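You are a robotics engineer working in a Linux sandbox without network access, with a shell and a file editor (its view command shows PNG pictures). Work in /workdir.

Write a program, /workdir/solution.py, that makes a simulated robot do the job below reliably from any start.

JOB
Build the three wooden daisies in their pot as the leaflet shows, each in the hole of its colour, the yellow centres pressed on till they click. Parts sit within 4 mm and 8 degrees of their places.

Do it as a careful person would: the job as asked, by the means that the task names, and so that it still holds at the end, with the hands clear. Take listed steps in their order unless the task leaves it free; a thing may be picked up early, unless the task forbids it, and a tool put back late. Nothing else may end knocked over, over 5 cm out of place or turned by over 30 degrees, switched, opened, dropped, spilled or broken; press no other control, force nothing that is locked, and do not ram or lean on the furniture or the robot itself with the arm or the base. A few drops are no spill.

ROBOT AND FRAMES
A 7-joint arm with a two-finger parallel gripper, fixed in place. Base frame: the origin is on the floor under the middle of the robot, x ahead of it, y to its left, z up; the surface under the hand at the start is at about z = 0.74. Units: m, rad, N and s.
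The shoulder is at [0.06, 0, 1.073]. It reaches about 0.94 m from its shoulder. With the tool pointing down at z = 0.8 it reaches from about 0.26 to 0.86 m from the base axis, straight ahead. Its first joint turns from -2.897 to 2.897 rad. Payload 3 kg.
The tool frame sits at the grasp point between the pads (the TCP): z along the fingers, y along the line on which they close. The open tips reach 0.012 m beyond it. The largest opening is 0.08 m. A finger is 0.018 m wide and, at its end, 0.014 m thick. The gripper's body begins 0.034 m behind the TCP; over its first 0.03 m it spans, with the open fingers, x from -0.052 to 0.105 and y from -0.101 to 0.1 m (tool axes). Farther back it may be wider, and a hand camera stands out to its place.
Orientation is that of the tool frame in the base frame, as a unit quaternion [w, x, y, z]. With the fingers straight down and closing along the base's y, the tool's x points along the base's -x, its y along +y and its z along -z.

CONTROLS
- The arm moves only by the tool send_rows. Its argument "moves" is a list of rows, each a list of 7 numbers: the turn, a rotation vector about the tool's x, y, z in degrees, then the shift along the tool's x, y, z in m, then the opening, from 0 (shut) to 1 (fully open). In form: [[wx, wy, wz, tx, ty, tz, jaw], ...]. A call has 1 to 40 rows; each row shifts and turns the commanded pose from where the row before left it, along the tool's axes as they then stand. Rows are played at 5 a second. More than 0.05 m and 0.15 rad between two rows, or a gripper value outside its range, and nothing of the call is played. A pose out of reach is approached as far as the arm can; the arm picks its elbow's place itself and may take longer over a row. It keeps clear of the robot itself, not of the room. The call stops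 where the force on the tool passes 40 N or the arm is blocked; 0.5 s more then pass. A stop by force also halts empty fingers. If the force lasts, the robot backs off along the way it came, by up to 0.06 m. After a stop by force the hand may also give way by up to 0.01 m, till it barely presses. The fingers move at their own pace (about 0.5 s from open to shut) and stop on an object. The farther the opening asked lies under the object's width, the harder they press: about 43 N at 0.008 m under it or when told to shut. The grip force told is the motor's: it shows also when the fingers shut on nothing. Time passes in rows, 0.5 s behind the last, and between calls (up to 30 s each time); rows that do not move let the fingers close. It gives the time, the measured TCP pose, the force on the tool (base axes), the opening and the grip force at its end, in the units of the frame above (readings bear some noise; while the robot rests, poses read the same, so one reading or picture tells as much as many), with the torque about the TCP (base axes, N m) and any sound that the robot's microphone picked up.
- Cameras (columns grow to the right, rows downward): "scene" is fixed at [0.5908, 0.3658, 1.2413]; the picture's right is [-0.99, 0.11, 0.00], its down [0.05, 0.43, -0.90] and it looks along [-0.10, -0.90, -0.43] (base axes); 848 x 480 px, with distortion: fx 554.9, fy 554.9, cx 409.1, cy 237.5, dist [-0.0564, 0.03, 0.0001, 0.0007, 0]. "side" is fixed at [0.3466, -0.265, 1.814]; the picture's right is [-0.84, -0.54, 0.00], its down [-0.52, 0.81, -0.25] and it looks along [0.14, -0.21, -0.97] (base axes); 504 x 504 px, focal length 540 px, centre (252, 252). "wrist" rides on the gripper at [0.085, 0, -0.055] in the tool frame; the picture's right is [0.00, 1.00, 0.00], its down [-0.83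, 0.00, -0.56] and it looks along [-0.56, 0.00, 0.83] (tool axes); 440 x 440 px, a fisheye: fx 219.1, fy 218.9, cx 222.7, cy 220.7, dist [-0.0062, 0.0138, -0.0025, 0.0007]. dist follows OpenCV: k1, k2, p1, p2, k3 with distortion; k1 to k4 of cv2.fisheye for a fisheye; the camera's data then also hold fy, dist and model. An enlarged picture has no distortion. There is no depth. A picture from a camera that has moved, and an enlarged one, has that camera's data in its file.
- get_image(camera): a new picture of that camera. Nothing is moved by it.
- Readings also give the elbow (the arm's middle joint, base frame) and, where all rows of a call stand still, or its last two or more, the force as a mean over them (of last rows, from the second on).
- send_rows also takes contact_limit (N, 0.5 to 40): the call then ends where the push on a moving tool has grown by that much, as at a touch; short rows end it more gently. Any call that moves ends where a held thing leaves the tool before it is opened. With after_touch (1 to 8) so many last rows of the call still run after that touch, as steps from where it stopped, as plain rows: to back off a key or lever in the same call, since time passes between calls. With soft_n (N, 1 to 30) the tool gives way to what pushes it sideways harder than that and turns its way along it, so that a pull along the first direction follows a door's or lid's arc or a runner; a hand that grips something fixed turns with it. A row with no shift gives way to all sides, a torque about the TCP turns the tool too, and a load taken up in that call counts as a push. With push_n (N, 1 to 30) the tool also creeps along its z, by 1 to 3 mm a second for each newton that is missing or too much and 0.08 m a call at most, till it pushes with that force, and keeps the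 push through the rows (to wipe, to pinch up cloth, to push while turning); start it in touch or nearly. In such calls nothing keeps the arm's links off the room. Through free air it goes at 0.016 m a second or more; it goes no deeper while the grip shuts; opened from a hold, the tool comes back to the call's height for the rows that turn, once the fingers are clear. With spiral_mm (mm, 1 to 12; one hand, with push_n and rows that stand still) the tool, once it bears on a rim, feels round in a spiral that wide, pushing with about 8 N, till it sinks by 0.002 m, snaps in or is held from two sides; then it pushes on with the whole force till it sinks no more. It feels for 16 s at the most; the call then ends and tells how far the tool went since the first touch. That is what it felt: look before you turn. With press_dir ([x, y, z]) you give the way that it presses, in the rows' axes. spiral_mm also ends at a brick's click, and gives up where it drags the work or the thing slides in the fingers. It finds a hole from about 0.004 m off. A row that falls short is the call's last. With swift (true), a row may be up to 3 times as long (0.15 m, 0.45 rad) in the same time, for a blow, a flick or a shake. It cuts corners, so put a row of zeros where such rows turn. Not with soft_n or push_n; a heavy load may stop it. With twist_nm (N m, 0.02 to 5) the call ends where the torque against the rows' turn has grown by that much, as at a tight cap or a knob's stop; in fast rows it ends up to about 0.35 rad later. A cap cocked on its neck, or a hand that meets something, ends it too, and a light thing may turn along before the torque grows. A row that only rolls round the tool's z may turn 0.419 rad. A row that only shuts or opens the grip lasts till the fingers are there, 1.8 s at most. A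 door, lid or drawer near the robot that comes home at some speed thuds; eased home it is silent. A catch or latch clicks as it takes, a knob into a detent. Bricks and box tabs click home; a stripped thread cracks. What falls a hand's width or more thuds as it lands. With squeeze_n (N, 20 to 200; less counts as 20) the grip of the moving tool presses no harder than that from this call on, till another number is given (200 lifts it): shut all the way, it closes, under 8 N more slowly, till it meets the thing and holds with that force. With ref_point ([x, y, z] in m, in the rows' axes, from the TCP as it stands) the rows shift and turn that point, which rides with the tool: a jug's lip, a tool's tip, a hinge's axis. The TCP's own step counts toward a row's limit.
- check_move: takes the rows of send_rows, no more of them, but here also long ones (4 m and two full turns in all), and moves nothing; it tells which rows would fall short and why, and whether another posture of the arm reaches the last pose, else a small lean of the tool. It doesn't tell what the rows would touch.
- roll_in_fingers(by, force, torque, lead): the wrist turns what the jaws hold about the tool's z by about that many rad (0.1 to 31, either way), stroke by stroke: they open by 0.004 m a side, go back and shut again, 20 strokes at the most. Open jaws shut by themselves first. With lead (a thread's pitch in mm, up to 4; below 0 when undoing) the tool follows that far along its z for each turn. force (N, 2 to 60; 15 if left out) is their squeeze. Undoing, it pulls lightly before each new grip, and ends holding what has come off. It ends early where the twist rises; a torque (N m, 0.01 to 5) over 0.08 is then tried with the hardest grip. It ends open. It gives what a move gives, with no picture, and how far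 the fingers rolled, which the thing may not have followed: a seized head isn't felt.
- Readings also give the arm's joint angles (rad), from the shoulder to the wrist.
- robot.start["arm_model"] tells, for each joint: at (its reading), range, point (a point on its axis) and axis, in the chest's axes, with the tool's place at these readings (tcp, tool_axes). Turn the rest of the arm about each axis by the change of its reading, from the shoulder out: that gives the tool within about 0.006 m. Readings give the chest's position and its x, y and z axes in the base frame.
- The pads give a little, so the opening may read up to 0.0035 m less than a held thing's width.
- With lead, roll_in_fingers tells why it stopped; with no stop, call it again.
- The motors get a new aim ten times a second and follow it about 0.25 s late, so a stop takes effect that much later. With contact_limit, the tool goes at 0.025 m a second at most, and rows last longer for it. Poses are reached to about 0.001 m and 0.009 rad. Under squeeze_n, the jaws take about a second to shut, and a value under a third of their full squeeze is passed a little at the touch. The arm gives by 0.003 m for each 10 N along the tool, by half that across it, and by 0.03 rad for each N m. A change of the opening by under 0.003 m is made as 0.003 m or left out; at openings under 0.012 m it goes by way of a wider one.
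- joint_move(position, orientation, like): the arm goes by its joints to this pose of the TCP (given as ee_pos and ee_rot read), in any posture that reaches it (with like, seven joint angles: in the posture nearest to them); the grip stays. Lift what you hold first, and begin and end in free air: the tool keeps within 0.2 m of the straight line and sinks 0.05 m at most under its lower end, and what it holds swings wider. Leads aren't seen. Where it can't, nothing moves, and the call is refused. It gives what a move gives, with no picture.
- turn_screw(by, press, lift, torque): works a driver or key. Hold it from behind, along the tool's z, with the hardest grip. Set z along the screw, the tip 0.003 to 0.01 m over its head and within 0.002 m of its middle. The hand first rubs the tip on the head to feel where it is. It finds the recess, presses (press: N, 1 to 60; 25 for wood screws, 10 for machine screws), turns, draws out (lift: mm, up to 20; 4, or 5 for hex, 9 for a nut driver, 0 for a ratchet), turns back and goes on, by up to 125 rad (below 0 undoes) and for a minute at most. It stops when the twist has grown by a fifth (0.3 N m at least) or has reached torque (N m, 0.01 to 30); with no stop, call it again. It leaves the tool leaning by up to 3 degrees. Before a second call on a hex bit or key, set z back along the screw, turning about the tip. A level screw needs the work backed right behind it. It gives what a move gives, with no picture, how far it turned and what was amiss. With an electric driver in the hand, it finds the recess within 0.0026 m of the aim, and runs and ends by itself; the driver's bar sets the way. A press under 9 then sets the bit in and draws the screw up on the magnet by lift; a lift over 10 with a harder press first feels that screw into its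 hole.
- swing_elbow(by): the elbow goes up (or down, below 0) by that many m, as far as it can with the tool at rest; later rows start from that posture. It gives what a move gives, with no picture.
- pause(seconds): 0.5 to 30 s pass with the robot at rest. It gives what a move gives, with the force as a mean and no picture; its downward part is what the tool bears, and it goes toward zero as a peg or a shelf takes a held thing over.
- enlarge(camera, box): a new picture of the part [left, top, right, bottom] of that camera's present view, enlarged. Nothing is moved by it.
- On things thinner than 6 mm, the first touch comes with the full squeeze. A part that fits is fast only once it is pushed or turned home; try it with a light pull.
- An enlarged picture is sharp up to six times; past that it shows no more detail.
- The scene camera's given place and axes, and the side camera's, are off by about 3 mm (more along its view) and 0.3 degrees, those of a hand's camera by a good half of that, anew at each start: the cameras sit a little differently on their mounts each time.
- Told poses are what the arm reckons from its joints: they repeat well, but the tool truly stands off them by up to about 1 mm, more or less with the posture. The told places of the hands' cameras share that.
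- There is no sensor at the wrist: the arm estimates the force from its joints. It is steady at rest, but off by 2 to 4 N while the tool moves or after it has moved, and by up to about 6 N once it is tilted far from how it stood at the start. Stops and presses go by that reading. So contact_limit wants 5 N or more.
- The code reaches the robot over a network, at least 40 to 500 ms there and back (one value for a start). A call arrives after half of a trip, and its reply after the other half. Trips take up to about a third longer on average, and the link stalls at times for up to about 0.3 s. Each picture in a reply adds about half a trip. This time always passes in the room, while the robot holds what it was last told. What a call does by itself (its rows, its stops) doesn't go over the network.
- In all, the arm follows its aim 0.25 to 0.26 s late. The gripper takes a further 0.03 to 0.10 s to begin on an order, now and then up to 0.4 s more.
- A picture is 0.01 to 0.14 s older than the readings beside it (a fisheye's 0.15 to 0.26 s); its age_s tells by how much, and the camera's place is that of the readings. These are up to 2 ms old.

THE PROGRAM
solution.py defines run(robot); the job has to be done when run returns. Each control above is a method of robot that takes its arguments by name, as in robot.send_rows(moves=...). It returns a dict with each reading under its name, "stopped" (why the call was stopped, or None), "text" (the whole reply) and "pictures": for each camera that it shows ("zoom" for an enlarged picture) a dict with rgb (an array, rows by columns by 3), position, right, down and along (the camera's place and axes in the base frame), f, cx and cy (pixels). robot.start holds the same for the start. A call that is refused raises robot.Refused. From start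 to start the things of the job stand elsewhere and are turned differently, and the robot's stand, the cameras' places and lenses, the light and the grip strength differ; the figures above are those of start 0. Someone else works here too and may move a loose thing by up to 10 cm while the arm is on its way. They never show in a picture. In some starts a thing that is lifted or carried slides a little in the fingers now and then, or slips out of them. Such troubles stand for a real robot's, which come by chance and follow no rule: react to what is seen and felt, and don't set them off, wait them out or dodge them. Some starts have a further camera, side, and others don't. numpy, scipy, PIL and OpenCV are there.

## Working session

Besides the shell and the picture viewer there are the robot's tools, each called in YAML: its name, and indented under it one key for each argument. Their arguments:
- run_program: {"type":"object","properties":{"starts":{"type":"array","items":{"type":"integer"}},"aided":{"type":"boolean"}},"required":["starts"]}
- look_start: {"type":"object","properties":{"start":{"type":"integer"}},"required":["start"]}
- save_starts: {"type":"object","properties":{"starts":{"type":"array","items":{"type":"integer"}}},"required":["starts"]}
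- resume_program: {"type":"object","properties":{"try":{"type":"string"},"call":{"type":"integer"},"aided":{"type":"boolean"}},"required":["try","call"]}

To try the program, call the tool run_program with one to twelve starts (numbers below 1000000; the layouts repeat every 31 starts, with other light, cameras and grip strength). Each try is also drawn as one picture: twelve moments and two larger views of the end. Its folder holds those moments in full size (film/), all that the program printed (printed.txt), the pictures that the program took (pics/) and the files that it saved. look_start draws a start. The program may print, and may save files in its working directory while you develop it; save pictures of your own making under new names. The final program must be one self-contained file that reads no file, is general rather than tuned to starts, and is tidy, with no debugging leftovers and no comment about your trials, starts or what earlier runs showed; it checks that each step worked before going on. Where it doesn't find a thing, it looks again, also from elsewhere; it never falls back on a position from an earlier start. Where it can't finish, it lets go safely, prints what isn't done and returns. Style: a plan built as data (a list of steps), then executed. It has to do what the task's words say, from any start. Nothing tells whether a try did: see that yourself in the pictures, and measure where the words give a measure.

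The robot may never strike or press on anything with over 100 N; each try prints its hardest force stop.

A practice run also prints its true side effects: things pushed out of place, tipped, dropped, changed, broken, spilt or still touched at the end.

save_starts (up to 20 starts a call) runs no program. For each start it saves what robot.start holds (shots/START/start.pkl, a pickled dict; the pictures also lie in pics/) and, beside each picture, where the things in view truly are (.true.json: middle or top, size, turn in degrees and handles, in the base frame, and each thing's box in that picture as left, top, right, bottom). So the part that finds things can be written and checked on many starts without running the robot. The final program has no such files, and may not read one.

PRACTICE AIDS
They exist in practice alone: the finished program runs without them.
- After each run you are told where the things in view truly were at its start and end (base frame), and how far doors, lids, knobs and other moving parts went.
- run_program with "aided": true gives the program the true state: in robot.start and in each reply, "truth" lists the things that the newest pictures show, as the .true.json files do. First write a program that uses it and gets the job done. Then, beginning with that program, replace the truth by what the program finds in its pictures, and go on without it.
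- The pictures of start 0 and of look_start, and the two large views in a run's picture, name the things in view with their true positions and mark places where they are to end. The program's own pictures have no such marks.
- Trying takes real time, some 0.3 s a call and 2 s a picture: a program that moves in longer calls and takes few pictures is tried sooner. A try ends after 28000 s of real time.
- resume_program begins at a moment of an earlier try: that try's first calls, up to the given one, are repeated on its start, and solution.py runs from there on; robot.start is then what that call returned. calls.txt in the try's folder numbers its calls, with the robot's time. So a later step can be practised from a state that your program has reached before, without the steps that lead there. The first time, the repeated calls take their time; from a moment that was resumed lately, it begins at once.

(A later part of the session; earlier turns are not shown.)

```bash
cd /workdir && cat dev/p2_vision.py dev/p3_plan.py
```

```text
# ---------------------------------------------------------------- pictures

# colour: middle hue, hue tolerance (degrees), least saturation
HUES = {'green': (138, 42, 0.22), 'blue': (200, 19, 0.36), 'pink': (333, 27, 0.20),
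        'yellow': (50, 13, 0.48)}


def ramp(value, middle, width):
    return np.clip((value - middle) / width + 0.5, 0, 1)


def camera_pose(picture):
    return pose(picture['position'], rigid([picture['right'], picture['down'], picture['along']]))


class View:
    """A picture, its camera, and the hand as it stood then."""

    def __init__(self, picture, camera=None, tool=None, opening=0.0, balance=(1, 1, 1)):
        self.lens = picture
        self.rgb = np.asarray(picture['rgb'], np.float32) * np.float32(balance)
        self.camera = camera_pose(picture) if camera is None else camera
        self.eye, self.tool = self.camera[:3, 3], tool
        self.hand = [] if tool is None else hand_solids(tool, opening)
        self.enlarged, self.cache = picture.get('model') != 'fisheye', {}

    def project(self, points):
        """Pixels (column, row) of points in the base frame."""
        q = (np.asarray(points) - self.eye) @ self.camera[:3, :3]
        k = self.lens.get('dist', (0, 0, 0, 0))
        if self.lens.get('model') == 'fisheye':
            off = np.hypot(q[..., 0], q[..., 1]) + 1e-12
            a = np.arctan2(off, q[..., 2])
            scale = a * (1 + k[0] * a ** 2 + k[1] * a ** 4 + k[2] * a ** 6 + k[3] * a ** 8) / off
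        else:
            depth = np.maximum(q[..., 2], 1e-4)
            r2 = np.minimum((q[..., 0] ** 2 + q[..., 1] ** 2) / depth ** 2, 2.0)
            scale = (1 + k[0] * r2 + k[1] * r2 ** 2) / depth
        focal = [self.lens['f'], self.lens.get('fy', self.lens['f'])]
        return q[..., :2] * scale[..., None] * focal + [self.lens['cx'], self.lens['cy']]

    def inside(self, pixels, border=3):
        size = np.array(self.rgb.shape[1::-1])
        within = ((pixels > border) & (pixels < size - 1 - border)).all(-1)
        if self.lens.get('model') == 'fisheye':
            within &= np.linalg.norm(pixels - size / 2, axis=-1) < 0.52 * size[0]
        return within

    def hidden(self, points, solids, slack=0.15 * MM):
        return hidden(self.eye, points, self.hand + list(solids), slack)

    def likeness(self, colour):
        """How well each pixel fits a colour, from 0 to 1."""
        if colour not in self.cache:
            soft = cv2.GaussianBlur(self.rgb, (0, 0), 0.8) / 255
            hue, saturation, value = cv2.split(cv2.cvtColor(soft, cv2.COLOR_RGB2HSV))
            if colour == 'any':
                fits = np.ones_like(value)
            elif colour == 'white':
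                fits = (1 - ramp(saturation, 0.25, 0.1)) * ramp(value, 0.25, 0.2)
            else:
                middle, tolerance, least = HUES[colour]
                fits = (ramp(tolerance, np.abs(wrap(hue - middle, 360)), 0.4 * tolerance)
                        * ramp(saturation, least, 0.12) * ramp(value, 0.04, 0.04))
            self.cache[colour] = fits.astype(np.float32)
        return self.cache[colour]

    def slopes(self, blur):
        """The gradient of log brightness per channel, scaled to the height of a step."""
        if blur not in self.cache:
            soft = cv2.GaussianBlur(np.log(self.rgb + 20), (0, 0), blur)
            gain = 2.5 * np.hypot(blur, 0.9) / 8 / np.sqrt(3)
            self.cache[blur] = [cv2.Sobel(soft, cv2.CV_32F, *d, scale=gain) for d in ((1, 0), (0, 1))]
        return self.cache[blur]


def sample(image, pixels):
    pixels = pixels.astype(np.float32)
    return cv2.remap(image, pixels[..., 0], pixels[..., 1], cv2.INTER_LINEAR,
                     borderMode=cv2.BORDER_REPLICATE)


def hidden(eye, points, solids, slack=0.15 * MM):
    """Which points cannot be seen from the eye for the (Convex, pose) pairs."""
    covered = np.zeros(len(points), bool)
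    for piece, T in solids:
        back = inverse(T)
        start, ends = apply(back, eye), apply(back, points)
        middle, sight = (piece.low + piece.high) / 2 - start, ends - start
        along = np.clip(sight @ middle / (sight * sight).sum(1), 0, 1)
        near = ~covered & (np.linalg.norm(sight * along[:, None] - middle, axis=1)
                           < np.linalg.norm(piece.high - piece.low) / 2 - min(slack, 0))
        if near.any():
            covered[near] = piece.hides(start, ends[near], slack)
    return covered


# ---------------------------------------------------------------- laying a shape over pictures

def outline(shape, T, view, screens, most):
    """Indices of the shape's edge points that show in a view, and which border the background."""
    point, _, first, second = shape.edges.transpose(1, 0, 2)
    sight = apply(inverse(T), view.eye) - point
    front1, front2 = (first * sight).sum(1) > 0, (second * sight).sum(1) > 0
    contour = (front1 != front2) & ~shape.is_rim
    crease = front1 & front2 & ((first * second).sum(1) < 0.5)
    chosen = np.flatnonzero(np.where(shape.is_rim, front1, contour | crease))
    chosen = chosen[view.inside(view.project(apply(T, point[chosen])))]
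    if len(chosen) > 2 * most:
        chosen = chosen[np.linspace(0, len(chosen) - 1, 2 * most).astype(int)]
    world, own = apply(T, point[chosen]), [(piece, T) for piece in shape.pieces]
    covered = view.hidden(world, screens) | (~shape.is_rim[chosen] & hidden(view.eye, world, own))
    chosen = chosen[~covered]
    if len(chosen) > most:
        chosen = chosen[np.linspace(0, len(chosen) - 1, most).astype(int)]
    beside = apply(T, point[chosen] + 1.0 * MM * unit(first[chosen] + second[chosen]))
    beyond = view.eye + 3 * (beside - view.eye)
    return chosen, contour[chosen] & ~hidden(view.eye, beyond, own, 0.0)


def match_edges(shape, T, view, chosen, outer, reach):
    """Look across each edge point for the picture's edge.

    Gives the points, the directions in which they were sought (base frame), how far off
    the edge is there (m), the size of a pixel there (m) and how convincing the edge is.
    """
    point, tangent, first, second = shape.edges[chosen].transpose(1, 0, 2)
    point, tangent = apply(T, point), tangent @ T[:3, :3].T
    across = unit(np.cross(tangent, point - view.eye))
    sight = unit(point - view.eye)
    outward = np.where(shape.is_rim[chosen, None], second, unit(first) + unit(second)) @ T[:3, :3].T
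    across *= np.where((across * (outward - sight * (outward * sight).sum(1, keepdims=True))).sum(1)
                       < 0, -1, 1)[:, None]
    pixel = view.project(point)
    ahead = unit(view.project(point + 1e-4 * tangent) - pixel)
    normal = ahead[:, ::-1] * [1, -1]
    gain = ((view.project(point + 1e-4 * across) - pixel) * normal).sum(1) / 1e-4
    normal *= np.sign(gain)[:, None]
    grain = 1 / np.maximum(np.abs(gain), 1.0)
    span = max(reach / np.median(grain), 3.0)
    stride = 1 if span < 14 else 2 if span < 36 else 3
    steps = np.arange(-int(span / stride) - 1, int(span / stride) + 2) * stride
    lines = pixel[:, None] + steps[:, None] * normal[:, None]
    gx, gy = (sample(g, lines) for g in view.slopes(0.9 * stride))
    nx, ny = normal[:, 0, None, None], normal[:, 1, None, None]
    height = np.linalg.norm(gx * nx + gy * ny, axis=2)
    strength = np.maximum(height - np.linalg.norm(gx * ny - gy * nx, axis=2), 0)
    merit = strength ** 2 / (strength ** 2 + 0.09 ** 2) * (0.75 + 0.25 * np.minimum(strength, 1))
    merit *= view.inside(lines, 1)
    for colour in set(shape.colours[chosen]) - {'any'}:
        rows = shape.colours[chosen] == colour
        near = 1.5 + stride
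        within, deeper, without = (
            sample(view.likeness(colour), lines[rows] + aside * normal[rows, None])
            for aside in (-near, -max(near, 1.2 * MM / np.median(grain)), near))
        merit[rows] *= 0.08 + 0.92 * np.maximum(within, 0.9 * deeper)
        if colour != 'white':
            merit[rows] *= 1 - 0.7 * without * outer[rows, None]
    left, middle, right = height[:, :-2], height[:, 1:-1], height[:, 2:]
    merit = merit[:, 1:-1] * ((middle >= left) & (middle > right))
    best = (merit * np.exp(-(steps[1:-1] / span) ** 2 * 1.5)).argmax(1)
    at = np.arange(len(best)), best
    between = 0.5 * (left[at] - right[at]) / np.minimum(left[at] - 2 * middle[at] + right[at], -1e-6)
    offset = (steps[1:-1][best] + stride * np.clip(between, -0.5, 0.5)) * grain
    return point, across, offset, grain, merit[at]


def fit(shape, guess, views, leeway, reach=4 * MM, screens=(), held=False, pivot=None, most=260):
    """The pose near the guess at which the shape's edges lie on those of the views.

    leeway: the doubt in the guess, as three shifts (mm) and three turns (degrees) about the
    pivot.  With held, poses and leeway are in the tool's frame, else in the base frame.
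    Gives the pose and the share of the edges that were found.
    """
    pivot = shape.middle if pivot is None else pivot
    prior = np.diag(1 / (np.array(leeway, float) * ([MM] * 3 + [DEG] * 3) + 1e-7) ** 2)
    reaches = [max(reach * 0.62 ** (k // 2), 0.4 * MM) for k in range(14)]
    reaches = reaches[:reaches.index(reaches[-1]) + 2]
    T, moved = guess, np.zeros(6)
    frames = [view.tool if held else np.eye(4) for view in views]
    for count, reach in enumerate(reaches):
        if count in (0, 2, 5, 8):
            shown = [outline(shape, F @ T, view, screens, most) for view, F in zip(views, frames)]
        found = []
        for view, F, (chosen, outer) in zip(views, frames, shown):
            if len(chosen) > 5:
                point, across, offset, grain, merit = match_edges(shape, F @ T, view, chosen, outer, reach)
                lever, across = apply(inverse(F), point) - apply(T, pivot), across @ F[:3, :3]
                found.append((np.hstack([across, np.cross(lever, across)]), offset, grain, merit,
                              np.full(len(merit), min(1, 30 / len(merit)))))
        if not found:
            return guess, 0.0
        rows, offset, grain, merit, share = (np.concatenate(column) for column in zip(*found))
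        noise = np.maximum(0.7 * grain, 0.2 * reach)
        step = np.zeros(6)
        for _ in range(4):
            weight = share * merit / noise ** 2 / (1 + ((offset - rows @ step) / (1.5 * noise)) ** 2)
            step = np.linalg.solve((rows.T * weight) @ rows + prior,
                                   (rows.T * weight) @ offset - prior @ moved)
        moved += step
        axes = turn(step[3:]) @ T[:3, :3]
        T = pose(apply(T, pivot) + step[:3] - axes @ pivot, axes)
    miss = (offset - rows @ step) / np.maximum(1.8 * grain, 0.35 * MM)
    return T, float(np.mean(merit * np.exp(-miss ** 2)))


def best_fit(shape, guesses, *arguments, **options):
    """The best of the fits from several guesses, of which the first is the likeliest."""
    fits = [fit(shape, guess, *arguments, **options) for guess in guesses]
    return max(fits, key=lambda entry: entry[1] * (1.12 if entry is fits[0] else 1))


# ---------------------------------------------------------------- the arm and its room

AMPLE = 8 * MM
WRIST_RADIUS = 58 * MM
STRETCHED_ELBOW = 0.56


class Chain:
    """The arm's joints, from the robot's own description of them."""

    def __init__(self, start):
        model = start['arm_model']
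        chest = pose(start['chest position'], rigid(start['chest axes']))
        self.at, self.limits = np.array(model['at']), np.array(model['range'])
        self.points = apply(chest, model['point'])
        self.axes = unit(np.array(model['axis']) @ chest[:3, :3].T)
        self.tool = chest @ pose(model['tcp'], rigid(model['tool_axes']))
        self.shoulder = self.points[1]
        self.limits[3, 0] = STRETCHED_ELBOW

    def lines(self, angles):
        """A point on each joint's axis, these axes, and the tool's pose."""
        T, points, axes = np.eye(4), [], []
        for point, axis, change in zip(self.points, self.axes, angles - self.at):
            R = turn(axis * change)
            T = T @ pose(point - R @ point, R)
            points.append(apply(T, point))
            axes.append(T[:3, :3] @ axis)
        return np.array(points), np.array(axes), T @ self.tool

    def follow(self, angles, tool):
        """The joint angles nearest to the given ones that reach a pose, or None."""
        for _ in range(25):
            points, axes, T = self.lines(angles)
            miss = np.r_[tool[:3, 3] - T[:3, 3], T[:3, :3] @ turn_between(T, tool)]
            if np.abs(miss).max() < 0.5 * MM:
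                return angles
            J = np.vstack([np.cross(axes, T[:3, 3] - points).T, axes.T])
            step = J.T @ np.linalg.solve(J @ J.T + 1e-5 * np.eye(6), miss)
            angles = angles + step * min(1, 0.25 / np.abs(step).max())
        return None

    def spare(self, angles):
        """How far each joint is from its nearer limit."""
        return np.minimum(angles - self.limits[:, 0], self.limits[:, 1] - angles)

    def posture(self, tool):
        """The joint angles at a pose when it is reached with the elbow up, or None."""
        azimuth = bearing(tool[:3, 3] - self.shoulder)
        middle = self.limits[6].mean()
        roll = middle + wrap(azimuth - heading_and_lean(tool)[0] - middle)
        return self.follow(np.array([azimuth, 0.5, 0, 1.8, 0, 0.85, roll]), tool)

    def balls(self, angles):
        """Middles of balls that fill the wrist and the forearm."""
        points, axes, _ = self.lines(angles)
        wrist, side = points[5], axes[5]
        over_hand = wrist + np.cross(side, axes[6]) * (np.cross(side, axes[6]) @ (points[6] - wrist))
        return np.vstack([np.linspace(wrist + 0.01 * side, over_hand, 4),
                          np.linspace(wrist + 0.04 * side, wrist + 0.075 * side, 2),
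                          np.linspace(wrist + 0.075 * side - 0.04 * axes[4], points[3], 8)])


def heading_and_lean(tool):
    """A tool's axes as a heading and, in that heading's frame, a rotation vector."""
    flipped = tool[:3, :3] @ tool_axes(0)
    heading = spin_of(flipped)
    return heading, Rotation.from_matrix(turn(-heading * UP) @ flipped).as_rotvec()


def outer_skin(pieces, spacing):
    points = np.vstack([piece.skin(spacing) for piece in pieces])
    return points[np.min([piece.distance(points) for piece in pieces], 0) > -0.1 * MM]


PALM_SKIN = outer_skin(PALM, 7 * MM)
FINGER_SKINS = {side: outer_skin(pieces, 4 * MM) for side, pieces in FINGERS.items()}


def hand_skin(opening, load=()):
    """Points on the hand and on its load in the tool's frame, and the gap that each wants."""
    fingers = [skin + [0, side * opening / 2, 0] for side, skin in FINGER_SKINS.items()]
    points = np.vstack([PALM_SKIN, *fingers, np.reshape(load, (-1, 3))])
    return points, np.where(np.arange(len(points)) < len(PALM_SKIN), 3.5 * MM, 1.0 * MM)


class Room:
    """The things that the robot has to keep clear of, as (Convex, pose) pairs."""

    def __init__(self, solids):
        self.solids = [(piece, inverse(T)) for piece, T in solids]
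        corners = [apply(T, piece.corners) for piece, T in solids]
        self.low = np.array([c.min(0) for c in corners])
        self.high = np.array([c.max(0) for c in corners])

    def gaps(self, points, wanted, ample=AMPLE):
        """For each solid, the room left between it and the points, up to an ample one."""
        gaps = np.full(len(self.solids), ample)
        wanted = np.broadcast_to(wanted, len(points))
        low, high = self.low - wanted.max() - ample, self.high + wanted.max() + ample
        for i in np.flatnonzero(((low < points.max(0)) & (high > points.min(0))).all(1)):
            near = ((points > low[i]) & (points < high[i])).all(1)
            if near.any():
                piece, back = self.solids[i]
                gaps[i] = min(ample, (piece.distance(apply(back, points[near])) - wanted[near]).min())
        return gaps

    def robot_gaps(self, chain, angles, tool, skin):
        return np.minimum(self.gaps(apply(tool, skin[0]), skin[1]),
                          self.gaps(chain.balls(angles), WRIST_RADIUS + 4 * MM))


def awkwardness(chain, room, tool, opening, rise):
    """A cost for coming straight down to a pose from so high over it; None if that can't be done."""
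    points, wanted = hand_skin(opening)
    gaps = AMPLE
    for height in np.linspace(0, rise, int(rise / (15 * MM)) + 2):
        gaps = np.minimum(gaps, room.gaps(apply(tool, points) + height * UP, wanted))
        if gaps.min() < 0:
            return None
    low = chain.posture(tool)
    high = None if low is None else chain.follow(low, shifted(tool, rise * UP))
    if high is None or np.abs(high - low).max() > 0.6:
        return None
    spare = np.minimum(chain.spare(low), chain.spare(high))
    arm_gaps = room.gaps(chain.balls(low), WRIST_RADIUS + 12 * MM, 3 * AMPLE)
    if spare.min() < 0.04 or spare[6] < 0.15 or arm_gaps.min() < 0:
        return None
    return (np.sum((1 - gaps / AMPLE) ** 2) + np.sum((1 - arm_gaps / (3 * AMPLE)) ** 2)
            + 1.5 * np.sum(np.maximum(1 - spare / 0.35, 0) ** 2)
            + 1.5 * max(1 - low[5] / 0.4, 0) ** 2 + 0.2 * low[4] ** 2 + 0.3 * (1 - spare[6] / np.pi) ** 2)


# ---------------------------------------------------------------- paths

def straight(start, by, stride):
    count = int(np.ceil(np.linalg.norm(by) / stride))
    return [shifted(start, by * (k + 1) / count) for k in range(count)]


def crossing(start, goal, swing, righted):
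    """Poses 1 cm and 3 degrees apart between two, on which the heading changes by swing.

    If righted, the tool points straight down half way.
    """
    (heading, lean), (_, last_lean) = heading_and_lean(start), heading_and_lean(goal)
    leaning = (2 * max(np.linalg.norm(lean), np.linalg.norm(last_lean)) if righted
               else np.linalg.norm(last_lean - lean))
    way = goal[:3, 3] - start[:3, 3]
    count = int(max(np.linalg.norm(way) / 0.01, np.hypot(swing, leaning) / (2.7 * DEG))) + 1
    poses = []
    for t in np.arange(1, count + 1) / count:
        shares = (max(1 - 2 * t, 0), max(2 * t - 1, 0)) if righted else (1 - t, t)
        axes = turn((heading + t * swing) * UP) @ turn(shares[0] * lean + shares[1] * last_lean)
        poses.append(pose(start[:3, 3] + t * way, axes @ tool_axes(0)))
    return poses


def route(chain, room, angles, start, goal, skin):
    """The lowest clear way to a goal as three legs (up, across, down), or None."""
    swing = wrap(heading_and_lean(goal)[0] - heading_and_lean(start)[0])
    sweep = wrap(bearing(goal[:3, 3] - chain.shoulder) - bearing(start[:3, 3] - chain.shoulder))
    roll = angles[6] + angles[4] * np.cos(angles[5]) + sweep - chain.limits[6].mean()
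    swings = sorted((swing, swing - np.sign(swing) * 2 * np.pi), key=lambda s: abs(roll - s))
    at_start = np.minimum(room.robot_gaps(chain, angles, start, skin) - 1 * MM, -0.5 * MM)
    least_spare = np.minimum(chain.spare(angles) - 0.02, 0)

    def passes(legs):
        posture = angles
        for leg, least in zip(legs, (at_start, 0.99 * AMPLE, -0.5 * MM)):
            if any((room.gaps(apply(T, skin[0]), skin[1]) < least).any() for T in leg[::3]):
                return False
        for leg, least in zip(legs, (at_start, 0.99 * AMPLE, -0.5 * MM)):
            for T in leg:
                before, posture = posture, chain.follow(posture, T)
                if (posture is None or np.abs(posture - before).max() > 0.3
                        or (chain.spare(posture) < least_spare).any()
                        or (room.robot_gaps(chain, posture, T, skin) < least).any()):
                    return False
        return True

    for swing in (s for s in swings if abs(roll - s) < np.pi + 0.5):
        for extra in (0, 0.015, 0.03, 0.05, 0.07, 0.09, 0.12, 0.15, 0.19, 0.24, 0.3):
            height = min(start[2, 3], goal[2, 3]) + extra
            rise, fall = (max(height - T[2, 3], 0) * UP for T in (start, goal))
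            up, over = shifted(start, rise), shifted(goal, fall)
            for righted in (False, True):
                legs = (straight(start, rise, 0.008), crossing(up, over, swing, righted),
                        straight(over, -fall, 0.008))
                if passes(legs):
                    return legs
    return None


# ---------------------------------------------------------------- grasps

STEEPEST_LEAN = 47 * DEG
TIP_GAP = 1.8 * MM
PAD_OFFSETS = np.array(list(itertools.product(range(-10, 11), range(-14, 6)))) * MM


@dataclass(eq=False)
class Grasp:
    hold: np.ndarray    # the part's pose in the tool's frame
    tilt: float         # of the tool against the part's axis
    opening: float      # of the fingers as they come down
    cost: float


def pad_place(kind, axes, up, headroom, opening):
    """Where the TCP goes in a part's frame for these tool axes, and how well the pads hold.

    up: the vertical in the part's frame;  headroom: the height of its origin over the floor.
    """
    heights = np.arange(kind.grip_span[0] + 0.5 * MM, kind.grip_span[1], MM)
    flat = axes[:, [0, 2]]
    pads = heights.mean() * UP + PAD_OFFSETS @ flat.T
    drop = PAD_HALF * np.abs(flat.T @ UP).sum()
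    fall = PAD_HALF * np.abs(flat.T @ up).sum() + (opening / 2 + 15 * MM) * abs(axes[:, 1] @ up)
    free = (pads[:, 2] - drop > 0.7 * TIP_GAP) & (pads @ up + headroom - fall > TIP_GAP)
    corners = kind.corners @ axes
    beside = corners[(np.abs(corners[:, 1]) > kind.width / 2 + 0.1 * MM)
                     & (np.abs(corners[:, 1]) < opening / 2 + 17 * MM)]
    x, z = ((beside[:, None, [0, 2]] - pads @ flat)[..., k] for k in (0, 1))
    free &= ~((np.abs(x) < PAD_HALF + 1.5 * MM) & (z < PAD_HALF + 1.5 * MM)).any(0)
    x, z = ((kind.height * UP - pads) @ flat).T
    free &= (z > -33.5 * MM) | (np.abs(x) > 30 * MM)
    lengths = []
    for line in kind.grip_lines:
        touch = np.outer(heights, UP) + line * np.cross(axes[:, 1], UP)
        inside = PAD_HALF - np.abs((touch @ flat)[:, None] - pads @ flat).max(2)
        lengths.append(ramp(inside, 0.7 * MM, 1.4 * MM).sum(0))
    length = np.min(lengths, 0)
    merit = np.where(free, length - 0.15 * np.linalg.norm(PAD_OFFSETS, axis=1) / MM, -np.inf)
    best = merit.argmax()
    return pads[best] - PAD_Z * axes[:, 2], length[best] * MM * free[best]


def grasps(kind, T, floor):
    """The ways to take a part that lies at a pose, the best first."""
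    found = []
    for spin, extra in itertools.product(kind.spins(), kind.grip_spins):
        for tilt in np.arange(-135, 136, 7.5) * DEG:
            axes = tool_axes(spin + extra, tilt)
            world = T[:3, :3] @ axes
            if world[2, 2] > -np.cos(STEEPEST_LEAN) or abs(world[2, 1]) > np.sin(14 * DEG):
                continue
            for play, pinch in ((5 * MM, 0), (2.8 * MM, 0.6)):
                opening = kind.width + 2 * play
                place, length = pad_place(kind, axes, T[2, :3], T[2, 3] - floor, opening)
                if length > 2.5 * MM:
                    cost = (pinch + 4 * max(1 - length / (7 * MM), 0) + 1.5 * (1 + world[2, 2])
                            + (world[2, 1] / 0.2) ** 2 + (len(kind.grip_spins) > 1) * extra ** 2)
                    found.append(Grasp(inverse(pose(place, axes)), tilt, opening, cost))
    return sorted(found, key=lambda grasp: grasp.cost)
```

```bash
cd /workdir && cat dev/p4_robot.py dev/p5_look.py
```

```text
# ---------------------------------------------------------------- the hand

SQUEEZE = 36
TOUCH = 6


class Mishap(Exception):
    """A step did not go as planned; it may be tried again."""


class Hand:
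    """Moves the tool, keeps its readings and takes the hand camera's pictures."""

    def __init__(self, robot):
        self.robot, self.chain = robot, Chain(robot.start)
        self.lens = robot.start['pictures']['wrist']
        self.read(robot.start)
        self.aim, self.jaw = self.tool, self.opening
        self.mount = inverse(self.tool) @ camera_pose(self.lens)
        self.mount_error, self.balance = np.zeros(3), np.ones(3)
        self.clicks = 0

    def read(self, reply):
        w, x, y, z = reply['ee_rot']
        self.tool = pose(reply['ee_pos'], Rotation.from_quat([x, y, z, w]).as_matrix())
        self.angles, self.opening = np.array(reply['joint angles']), reply['opening']
        self.force = np.array(reply['ft_force'])

    def follow(self, poses, **options):
        """Go through the poses, one a row; gives the reason if the robot stopped."""
        rows = []
        for T in poses:
            rows.append([*(turn_between(self.aim, T) / DEG).tolist(),
                         *apply(inverse(self.aim), T[:3, 3]).tolist(),
                         float(np.clip(self.jaw / FULL_OPENING, 0, 1))])
            self.aim = T
        stopped = None
        while rows and not stopped:
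            reply = self.robot.send_rows(moves=rows[:40], **options)
            self.read(reply)
            self.clicks += any(word in str(reply.get('heard')) for word in ('snap', 'click'))
            rows, stopped = rows[40:], reply['stopped']
        if stopped:
            self.aim = self.tool
        return stopped

    def go(self, legs):
        """Go along a route through free air."""
        poses = [T for leg in legs if leg for T in leg[2:-1:3] + [leg[-1]] * 2]
        stopped = self.follow(poses + poses[-1:])
        if not stopped and np.linalg.norm(self.tool[:3, 3] - self.aim[:3, 3]) > 5 * MM:
            self.aim, stopped = self.tool, 'it fell short'
        if stopped:
            raise Mishap(f'the arm stopped on its way: {stopped}')

    def step(self, change, stride=0.02, **options):
        """Shift and turn the tool by a small pose change given in its own frame."""
        swing = turn_between(np.eye(4), change)
        count = int(max(np.linalg.norm(change[:3, 3]) / stride, np.linalg.norm(swing) / 0.06)) + 1
        return self.follow([self.aim @ pose(change[:3, 3] * t, turn(swing * t))
                            for t in np.arange(1, count + 1) / count], **options)

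    def shift(self, by, stride=0.02, **options):
        return self.step(pose(by @ self.aim[:3, :3]), stride, **options)

    def feel(self, goal, stride=4 * MM, limit=TOUCH):
        """Go to a nearby pose, but stop at a touch."""
        return self.step(inverse(self.tool) @ goal, stride, contact_limit=limit)

    def settle(self, goal, pivot, within):
        """Correct the pose until a point that rides with the tool is right, seen from above."""
        for _ in range(8):
            miss = apply(goal, pivot) - apply(self.tool, pivot)
            if np.hypot(*miss[:2]) < within and abs(miss[2]) < 1 * MM:
                return
            stopped = self.shift(0.75 * miss)
            if stopped:
                raise Mishap(f'the arm stopped: {stopped}')

    def grip(self, opening):
        self.jaw = opening
        self.follow([self.aim], squeeze_n=SQUEEZE)

    def lift_elbow(self):
        self.read(self.robot.swing_elbow(by=0.2))
        self.aim = self.tool

    def view(self, picture):
        tool = camera_pose(picture) @ inverse(self.mount)
        camera = tool @ shifted(self.mount, self.mount_error)
        return View(picture, camera, tool, self.opening, self.balance)

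    def overview(self):
        return self.view(self.robot.get_image(camera='wrist')['pictures']['wrist'])

    def close_up(self, point, radius):
        """An enlarged view of a ball in the room; the whole picture if that lies at its edge."""
        whole = View(self.lens, self.tool @ shifted(self.mount, self.mount_error))
        pixel, size = whole.project(point), np.array(whole.rgb.shape[1::-1])
        off = np.linalg.norm(pixel - size / 2) / self.lens['f']
        if off > 50 * DEG:
            return self.overview()
        spread = min(np.arctan(radius / np.linalg.norm(point - whole.eye)), (72 * DEG - off) / 1.4)
        half = int(max(self.lens['f'] * spread, 34))
        corner = np.clip(pixel.round().astype(int) - half, 0, size - 2 * half)
        reply = self.robot.enlarge(camera='wrist', box=[*corner.tolist(), *(corner + 2 * half).tolist()])
        return self.view(reply['pictures']['zoom'])

    def measure_mount(self):
        """Find how far the camera sits off its told place from the open fingertips."""
        views = [self.close_up(apply(self.tool, (5 * MM, side * 47 * MM, 3 * MM)), 16 * MM)
                 for side in (1, -1)]
        tool = views[0].tool
        for view in views:
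            view.hand = []
        T, score = fit(OPEN_FINGERTIPS, tool, views, (3, 3, 3, 0, 0, 0), reach=4 * MM)
        if score > 0.45:
            self.mount_error = self.mount_error - apply(inverse(tool), T[:3, 3])
        return score > 0.45


# ---------------------------------------------------------------- the things on the table

@dataclass(eq=False)
class Part:
    kind: Kind
    pose: np.ndarray
    daisy: str = None       # the colour of the daisy that it is built into

    def middle(self):
        return apply(self.pose, self.kind.middle)


@dataclass(eq=False)
class Patch:
    """A patch of colour in a picture, laid on a level plane."""
    colour: str
    middle: np.ndarray
    area: float
    length: float
    direction: float
    eye: np.ndarray
    view: View = None

    def at_height(self, z):
        return self.eye + (self.middle - self.eye) * (z - self.eye[2]) / (self.middle[2] - self.eye[2])

    def kinds(self):
        """The parts that could make such a patch."""
        if self.colour in ('blue', 'pink', 'white') and self.area < max(0.3 * self.length ** 2, 3e-4):
            return []
        return [kind for kind in KINDS.values() if kind.colour == self.colour
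                and 0.8 * kind.radius < self.length < 2.6 * kind.radius + 0.015]


@dataclass
class Scene:
    """Where everything is thought to be."""
    pot: np.ndarray = None
    board: np.ndarray = None
    leaflet: np.ndarray = None
    parts: list = field(default_factory=list)

    def solids(self, but=()):
        if self.board is None:
            return [(TABLE, pose((0, 0, TABLE_Z + 0.2)))]
        things = [(POT.bulk, self.pot), (BOARD.bulk, self.board)]
        things += [] if self.leaflet is None else [(LEAFLET.bulk + [WALL], self.leaflet)]
        things += [(part.kind.bulk, part.pose) for part in self.parts if part not in but]
        return [(piece, T) for pieces, T in things for piece in pieces]

    def screens(self, but=()):
        """The solids that can hide a part."""
        return [(piece, T) for piece, T in self.solids(but) if piece not in (TABLE, PLATE)]

    def coloured(self, but=()):
        """The solids that show in the colours of the parts."""
        return [(piece, T) for piece, T in self.solids(but) if piece not in BOARD.bulk]

    def on_board(self, points, border=0.0):
        flat = apply(inverse(self.board), points)[..., :2]
        return (np.abs(flat) < PLATE.high[:2] - border).all(-1)

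    def floor(self, point):
        return self.board[2, 3] - (0 if self.on_board(point) else BOARD_THICKNESS)

    def loose(self, kind=None):
        return [part for part in self.parts if part.daisy is None and kind in (None, part.kind)]

    def stack(self, daisy):
        return [part for part in self.parts if part.daisy == daisy]

    def seat(self, kind, daisy):
        """The pose in which a part belongs, on what the daisy has so far."""
        stack, spin = self.stack(daisy), spin_of(self.pot)
        if kind.is_stem:
            return upright(apply(self.pot, [*HOLES[daisy] * MM, -HOLE_DEPTH]), spin)
        stem = stack[0]
        if kind.name == 'leaf sleeve':
            height, spin = HOLE_DEPTH, spin + LEAF_SPINS[daisy]
        else:
            height = stem.kind.neck + sum(part.kind.height for part in stack[2:])
        axes = stem.pose[:3, :3] @ turn((spin - spin_of(stem.pose)) * UP)
        return pose(apply(stem.pose, height * UP), axes)

    def lean(self, daisy, point):
        """Tip a daisy in its hole, so that its axis passes through a point."""
        stem = self.stack(daisy)[0].pose
        axes = turn(np.cross(stem[:3, 2], unit(point - stem[:3, 3]))) @ stem[:3, :3]
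        change = pose(stem[:3, 3], axes) @ inverse(stem)
        for part in self.stack(daisy):
            part.pose = change @ part.pose


def patches(view, colours, middle, half, scene=None, known=(), grain=1.5 * MM):
    """The patches of these colours on a level square, but for those that known solids explain."""
    steps = np.arange(-half, half, grain)
    points = middle + np.stack([*np.meshgrid(steps, steps), np.zeros((len(steps),) * 2)], -1)
    pixels = view.project(points)
    seen, found = view.inside(pixels), []
    for colour in colours:
        mask = seen & (sample(view.likeness(colour), pixels) > 0.5)
        if colour == 'white':
            brightness, board = sample(view.rgb.max(2), pixels), seen & scene.on_board(points)
            mask &= brightness > 1.4 * (np.percentile(brightness[board], 40) if board.any() else 0)
        mask[mask] = ~view.hidden(view.eye + 1.3 * (points[mask] - view.eye), known, slack=-4 * MM)
        joined = cv2.dilate(mask.astype(np.uint8), np.ones((3, 3), np.uint8))
        count, labels = cv2.connectedComponents(joined)
        for label in range(1, count):
            spots = points[mask & (labels == label)]
            if len(spots) * grain ** 2 > (9 * MM) ** 2:
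                direction = bearing(np.linalg.eigh(np.cov(spots[:, :2].T))[1][:, 1])
                found.append(Patch(colour, spots.mean(0), len(spots) * grain ** 2,
                                   np.ptp(spots @ level(direction)), direction, view.eye))
    return found


def pot_guesses(view):
    """Poses of the pot from pink and blue patches that lie as its rings do."""
    top = np.array([*(view.eye + 0.2 * unit(view.camera[:3, 2] * [1, 1, 0]))[:2],
                    TABLE_Z + BOARD_THICKNESS + POT_HEIGHT])
    rings = [patch for patch in patches(view, ('pink', 'blue'), top, 0.55)
             if patch.length < 42 * MM]
    pink, blue = (np.array([*HOLES[colour], 0]) * MM for colour in ('pink', 'blue'))
    guesses = []
    for a, b in itertools.permutations(rings, 2):
        misfit = abs(np.linalg.norm(b.middle - a.middle) - np.linalg.norm(blue - pink))
        if (a.colour, b.colour) == ('pink', 'blue') and misfit < 10 * MM:
            spin = bearing(b.middle - a.middle) - bearing(blue - pink)
            place = (a.middle + b.middle - turn(spin * UP) @ (pink + blue)) / 2
            guesses.append((misfit + 0.3 * abs(a.length + b.length - 50 * MM), upright(place, spin)))
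    return [T for _, T in sorted(guesses, key=lambda guess: guess[0])]


def tidy(kind, T):
    """The same pose of a round part, with its y axis level."""
    if kind.order:
        return T
    y = unit(np.cross(UP, T[:3, 2]) + 1e-3 * np.array([0, 1, 0]))
    x = unit(np.cross(y, T[:3, 2]))
    return pose(T[:3, 3], np.array([x, np.cross(T[:3, 2], x), T[:3, 2]]).T)


def resting_axes(kind, direction):
    """The ways in which a part may lie, as rounds of rotations: the usual ones come first."""
    def leaning(lean, headings, spins):
        return [turn(heading * UP) @ turn([0, lean * DEG, 0]) @ turn(spin * UP)
                for heading in headings for spin in spins]

    around = np.linspace(0, 2 * np.pi, 8, endpoint=False)
    if kind.is_stem:
        return [leaning(90, (direction, direction + np.pi), [0])]
    if kind.name == 'yellow centre':
        return [leaning(0, [0], [0]) + leaning(97, around, [0]) + leaning(180, [0], [0])]
    if kind.name == 'leaf sleeve':
        return [leaning(0, [0], direction + np.array([0, -30, 30, -60, 60, 90]) * DEG),
                leaning(90, around + direction, [np.pi / 2]) + leaning(25, around, around[:4])
                + leaning(180, [0], around[:4])]
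    spins = np.arange(3) * 2 * np.pi / kind.order / 3
    return [leaning(0, [0], spins), leaning(24, around, spins) + leaning(180, [0], spins)]


def visible_share(kind, T, view, screens):
    points = apply(T, kind.skin)
    return np.mean(view.inside(view.project(points)) & ~view.hidden(points, screens, 1.5 * MM))


def refit(kind, T, views, scene, screens, doubt=3.0):
    """A loose part's pose, which is set on its support if it stands upright."""
    T, score = fit(kind, T, views, (doubt, doubt, 2, 4, 4, 6), doubt * MM, screens)
    for support in scene.floor(T[:3, 3]) + np.array([0, RAIL_HEIGHT]):
        if lean_of(T) < (5 if kind.order else 10) * DEG and abs(T[2, 3] - support) < 3 * MM:
            stands = upright((*T[:2, 3], support), spin_of(T))
            return fit(kind, stands, views, (2, 2, 0.4, 0, 0, 4), 2.5 * MM, screens)
    return T, score


def identify(sightings, scene, screens):
    """The part that best explains the patches seen at one place, or None."""
    sightings = sorted(sightings, key=lambda patch: -patch.area)
    first, views = sightings[0], [patch.view for patch in sightings]
    floor, best = scene.floor(first.middle), (0.0, None, None)
    for round_ in range(2):
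        for kind in first.kinds():
            for axes in (resting_axes(kind, first.direction) + [[]])[round_]:
                mass = kind.neck / 2 * UP if kind.is_stem else kind.middle
                height = floor + (axes @ mass)[2] - (kind.corners @ axes[2]).min()
                place = first.at_height(height + 0.2 * (height - floor))
                guess = pose((*place[:2], height) - axes @ mass, axes)
                T, score = fit(kind, guess, views[:2], (6, 6, 4, 9, 9, 12), 6 * MM, screens, most=110)
                shown = max(visible_share(kind, T, view, screens) for view in views[:2])
                if T[:3, 2] @ axes[:, 2] > np.cos((20 if kind.order else 40) * DEG):
                    best = max(best, (score * min(1, shown / 0.6), kind, T), key=lambda entry: entry[0])
        if best[0] > 0.55:
            break
    score, kind, T = best
    if score > 0.28:
        T, score = refit(kind, T, views, scene, screens)
    return Part(kind, tidy(kind, T)) if score > 0.36 else None


# ---------------------------------------------------------------- looking for things

class Lookout:
    """Carries the camera about the table and keeps the scene up to date."""

    def __init__(self, robot):
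        self.hand, self.scene = Hand(robot), Scene()
        self.load = None        # the kind of part in the fingers
        self.hold = None        # its pose in the tool's frame
        self.last_seen = None   # where a part was last, before it went missing

    def skin(self):
        load = () if self.load is None else apply(self.hold, self.load.skin)
        return hand_skin(max(self.hand.opening, self.hand.jaw), load)

    def way_to(self, goal):
        hand = self.hand
        return route(hand.chain, Room(self.scene.solids()), hand.angles, hand.aim, goal,
                     self.skin())

    def travel(self, goal):
        legs = self.way_to(goal)
        if legs is None:
            raise Mishap('there is no clear way')
        self.hand.go(legs)

    def look_at(self, point, distance, side=0.0):
        """Turn the camera on a point, from the robot's side or so far round from there."""
        hand, room = self.hand, Room(self.scene.solids())
        heading = bearing(point - hand.chain.shoulder) + side
        for farther, tilt in itertools.product((0, 0.06, 0.12), (-15, 0, 15)):
            axes = tool_axes(heading, tilt * DEG)
            eye = point - (distance + farther) * axes @ hand.mount[:3, 2]
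            goal = pose(eye - axes @ hand.mount[:3, 3], axes)
            cost = awkwardness(hand.chain, room, goal, FULL_OPENING, 0.0)
            legs = self.way_to(goal) if cost is not None and cost < 0.8 else None
            if legs:
                hand.go(legs)
                return True
        return False

    def find_pot(self):
        """Find the pot roughly: from where the hand is, else from other places."""
        hand, start = self.hand, self.hand.tool[:3, 3].copy()
        for sweep in (None, 0.0, 0.5, -0.5, 1.0, -1.0, 1.5, -1.5):
            if sweep is not None:
                point = 0.68 * level(bearing(start) + sweep) + TABLE_Z * UP
                if not self.look_at(point, 0.45):
                    continue
            overview = hand.overview()
            for guess in pot_guesses(overview)[:5]:
                view = hand.close_up(guess[:3, 3], 0.085)
                T, score = fit(POT, guess, [view], (8, 8, 2, 0, 0, 8), 8 * MM)
                if score > 0.45 and view.enlarged:
                    return T, overview
        raise Mishap('the pot is not to be seen')

    def survey(self):
        """Measure the camera, the pot, the board, the leaflet and the stems; then find the rest."""
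        hand, scene = self.hand, self.scene
        hand.grip(FULL_OPENING)
        pot, overview = self.find_pot()
        scene.pot, scene.board = pot, pot @ inverse(POT_ON_BOARD)
        hand.balance = hand.balance * self.white_balance(overview)
        overviews, of_pot, of_seats, measured = [], [], [[] for _ in RACK_SEATS], False
        for x in (0.15, -0.07, -0.3):
            if self.look_at(apply(scene.board, (x, 0.03, 0)), 0.4):
                measured = measured or hand.measure_mount()
                overviews.append(hand.overview())
                of_pot.append(hand.close_up(pot[:3, 3], 0.08))
                for seat, views in zip(RACK_SEATS, of_seats):
                    if x < 0:
                        views.append(hand.close_up(apply(scene.board, seat + 0.085 * UP), 0.085))
        scene.pot, score = fit(POT, pot, of_pot, (5, 5, 4, 0, 0, 4), 5 * MM)
        if score < 0.35 or not measured:
            raise Mishap('the pot and the fingertips could not be measured')
        guess = scene.pot @ inverse(POT_ON_BOARD)
        scene.board = fit(BOARD, guess, overviews, (3, 3, 0, 0, 0, 1), 6 * MM,
                          [(POT.bulk[0], scene.pot)])[0]
        self.find_stems(of_seats)
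        self.find_leaflet(overviews)
        self.search_table()

    def white_balance(self, overview):
        """Gains for red, green and blue that give the board its bluish grey."""
        spots = [(x, y, 0) for x in np.arange(-0.39, 0.4, 0.02) for y in np.arange(-0.15, 0.16, 0.02)]
        points = apply(self.scene.board, spots)
        pixels = overview.project(points)
        pixels = pixels[overview.inside(pixels) & ~overview.hidden(points, self.scene.screens(), -0.005)]
        gains = np.array([0.93, 0.97, 1.1]) / np.median(sample(overview.rgb, pixels[None])[0], 0)
        return gains / gains.mean()

    def find_stems(self, of_seats):
        scene, stems = self.scene, [kind for kind in KINDS.values() if kind.is_stem]
        scene.parts = []
        fits = [{kind: fit(kind, upright(apply(scene.board, seat)), views,
                           (2, 2, 0.5, 1.5, 1.5, 0), 5 * MM, scene.screens(), pivot=np.zeros(3))
                 for kind in stems} for seat, views in zip(RACK_SEATS, of_seats)]
        order = max(itertools.permutations(stems),
                    key=lambda kinds: sum(found[kind][1] for found, kind in zip(fits, kinds)))
        scene.parts = [Part(kind, found[kind][0]) for found, kind in zip(fits, order)
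                       if found[kind][1] > 0.3]

    def find_leaflet(self, overviews):
        scene = self.scene
        fits = [fit(LEAFLET, scene.board @ pose((x, 0.187, -BOARD_THICKNESS)), overviews,
                    (15, 15, 0, 0, 0, 2), 15 * MM, scene.screens(), pivot=np.zeros(3))
                for x in np.arange(-0.15, 0.16, 0.025)]
        scene.leaflet = max(fits, key=lambda entry: entry[1])[0]

    def missing(self):
        have = [part.kind.name for part in self.scene.parts]
        wanted = [step.part for step in PLAN if step.action == 'mount']
        return {name for name in wanted if have.count(name) < wanted.count(name)}

    def search_table(self):
        """Look over the whole table, and again from elsewhere while a part is missing."""
        for places, distance, side in ((((-0.3, -0.03), (0, 0.02), (0.27, 0.04)), 0.36, 0.0),
                                       (((0.35, 0), (0.1, 0.1), (-0.2, 0.1), (-0.35, -0.1)), 0.3, 0.7),
                                       (((-0.4, -0.25), (-0.1, -0.25), (0.3, -0.2), (0.4, 0.1),
                                         (0, 0.1), (-0.35, 0.12)), 0.3, -0.7)):
            self.search([(apply(self.scene.board, (x, y, 0)), distance, side) for x, y in places],
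                        apply(self.scene.board, (0, -0.05, 0)), 0.62)
            if not self.missing():
                return

    def search_near(self, point):
        point = np.array([*point[:2], self.scene.floor(point)])
        self.search([(point, 0.27, side) for side in (-0.6, 0.6)], point, 0.22)

    def search(self, lookouts, middle, half):
        """Add the parts seen in a square from these lookouts, and drop those that have left."""
        hand, scene, groups = self.hand, self.scene, []
        middle = np.array([*middle[:2], scene.board[2, 3] + 8 * MM])
        for lookout in lookouts:
            if lookout and not self.look_at(*lookout):
                continue
            overview = hand.overview()
            scene.parts = [part for part in scene.parts if not self.has_left(part, overview)]
            colours = {KINDS[name].colour for name in self.missing()} | set(HUES)
            for patch in patches(overview, sorted(colours), middle, half, scene, scene.coloured()):
                x, y, _ = apply(inverse(scene.board), patch.middle)
                group = next((group for group in groups if group[0].colour == patch.colour and
                              np.linalg.norm(group[0].middle - patch.middle) < 0.022), [])
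                if (patch.kinds() and len(group) < 3 and abs(x) < 0.58 and -0.45 < y < 0.33
                        and unit(patch.middle - overview.eye)[2] < -0.55):
                    patch.view = hand.close_up(patch.middle, max(0.04, patch.length - 0.02))
                if patch.view is not None and patch.view.enlarged:
                    groups += [] if group else [group]
                    group.append(patch)
        for group in sorted(groups, key=lambda group: -sum(patch.area for patch in group)):
            if not hidden(group[0].eye, group[0].middle[None], scene.coloured(), 0.0)[0]:
                part = identify(group, scene, scene.screens())
                if part is not None:
                    scene.parts = [other for other in scene.parts if other.daisy or
                                   np.linalg.norm(other.middle() - part.middle()) > 0.012] + [part]

    def has_left(self, part, overview):
        """Whether a loose part ought to show in a view, and nothing of its colour does."""
        if part.daisy or part.kind.colour == 'white':
            return False
        points = apply(part.pose, part.kind.middle + 0.7 * (part.kind.skin - part.kind.middle))
        pixels = overview.project(points)
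        shown = overview.inside(pixels, 30) & ~overview.hidden(points, self.scene.screens([part]), -3 * MM)
        return (shown.mean() > 0.7 and np.linalg.norm(part.middle() - overview.eye) < 0.45
                and sample(overview.likeness(part.kind.colour), pixels[None, shown]).mean() < 0.1)
```

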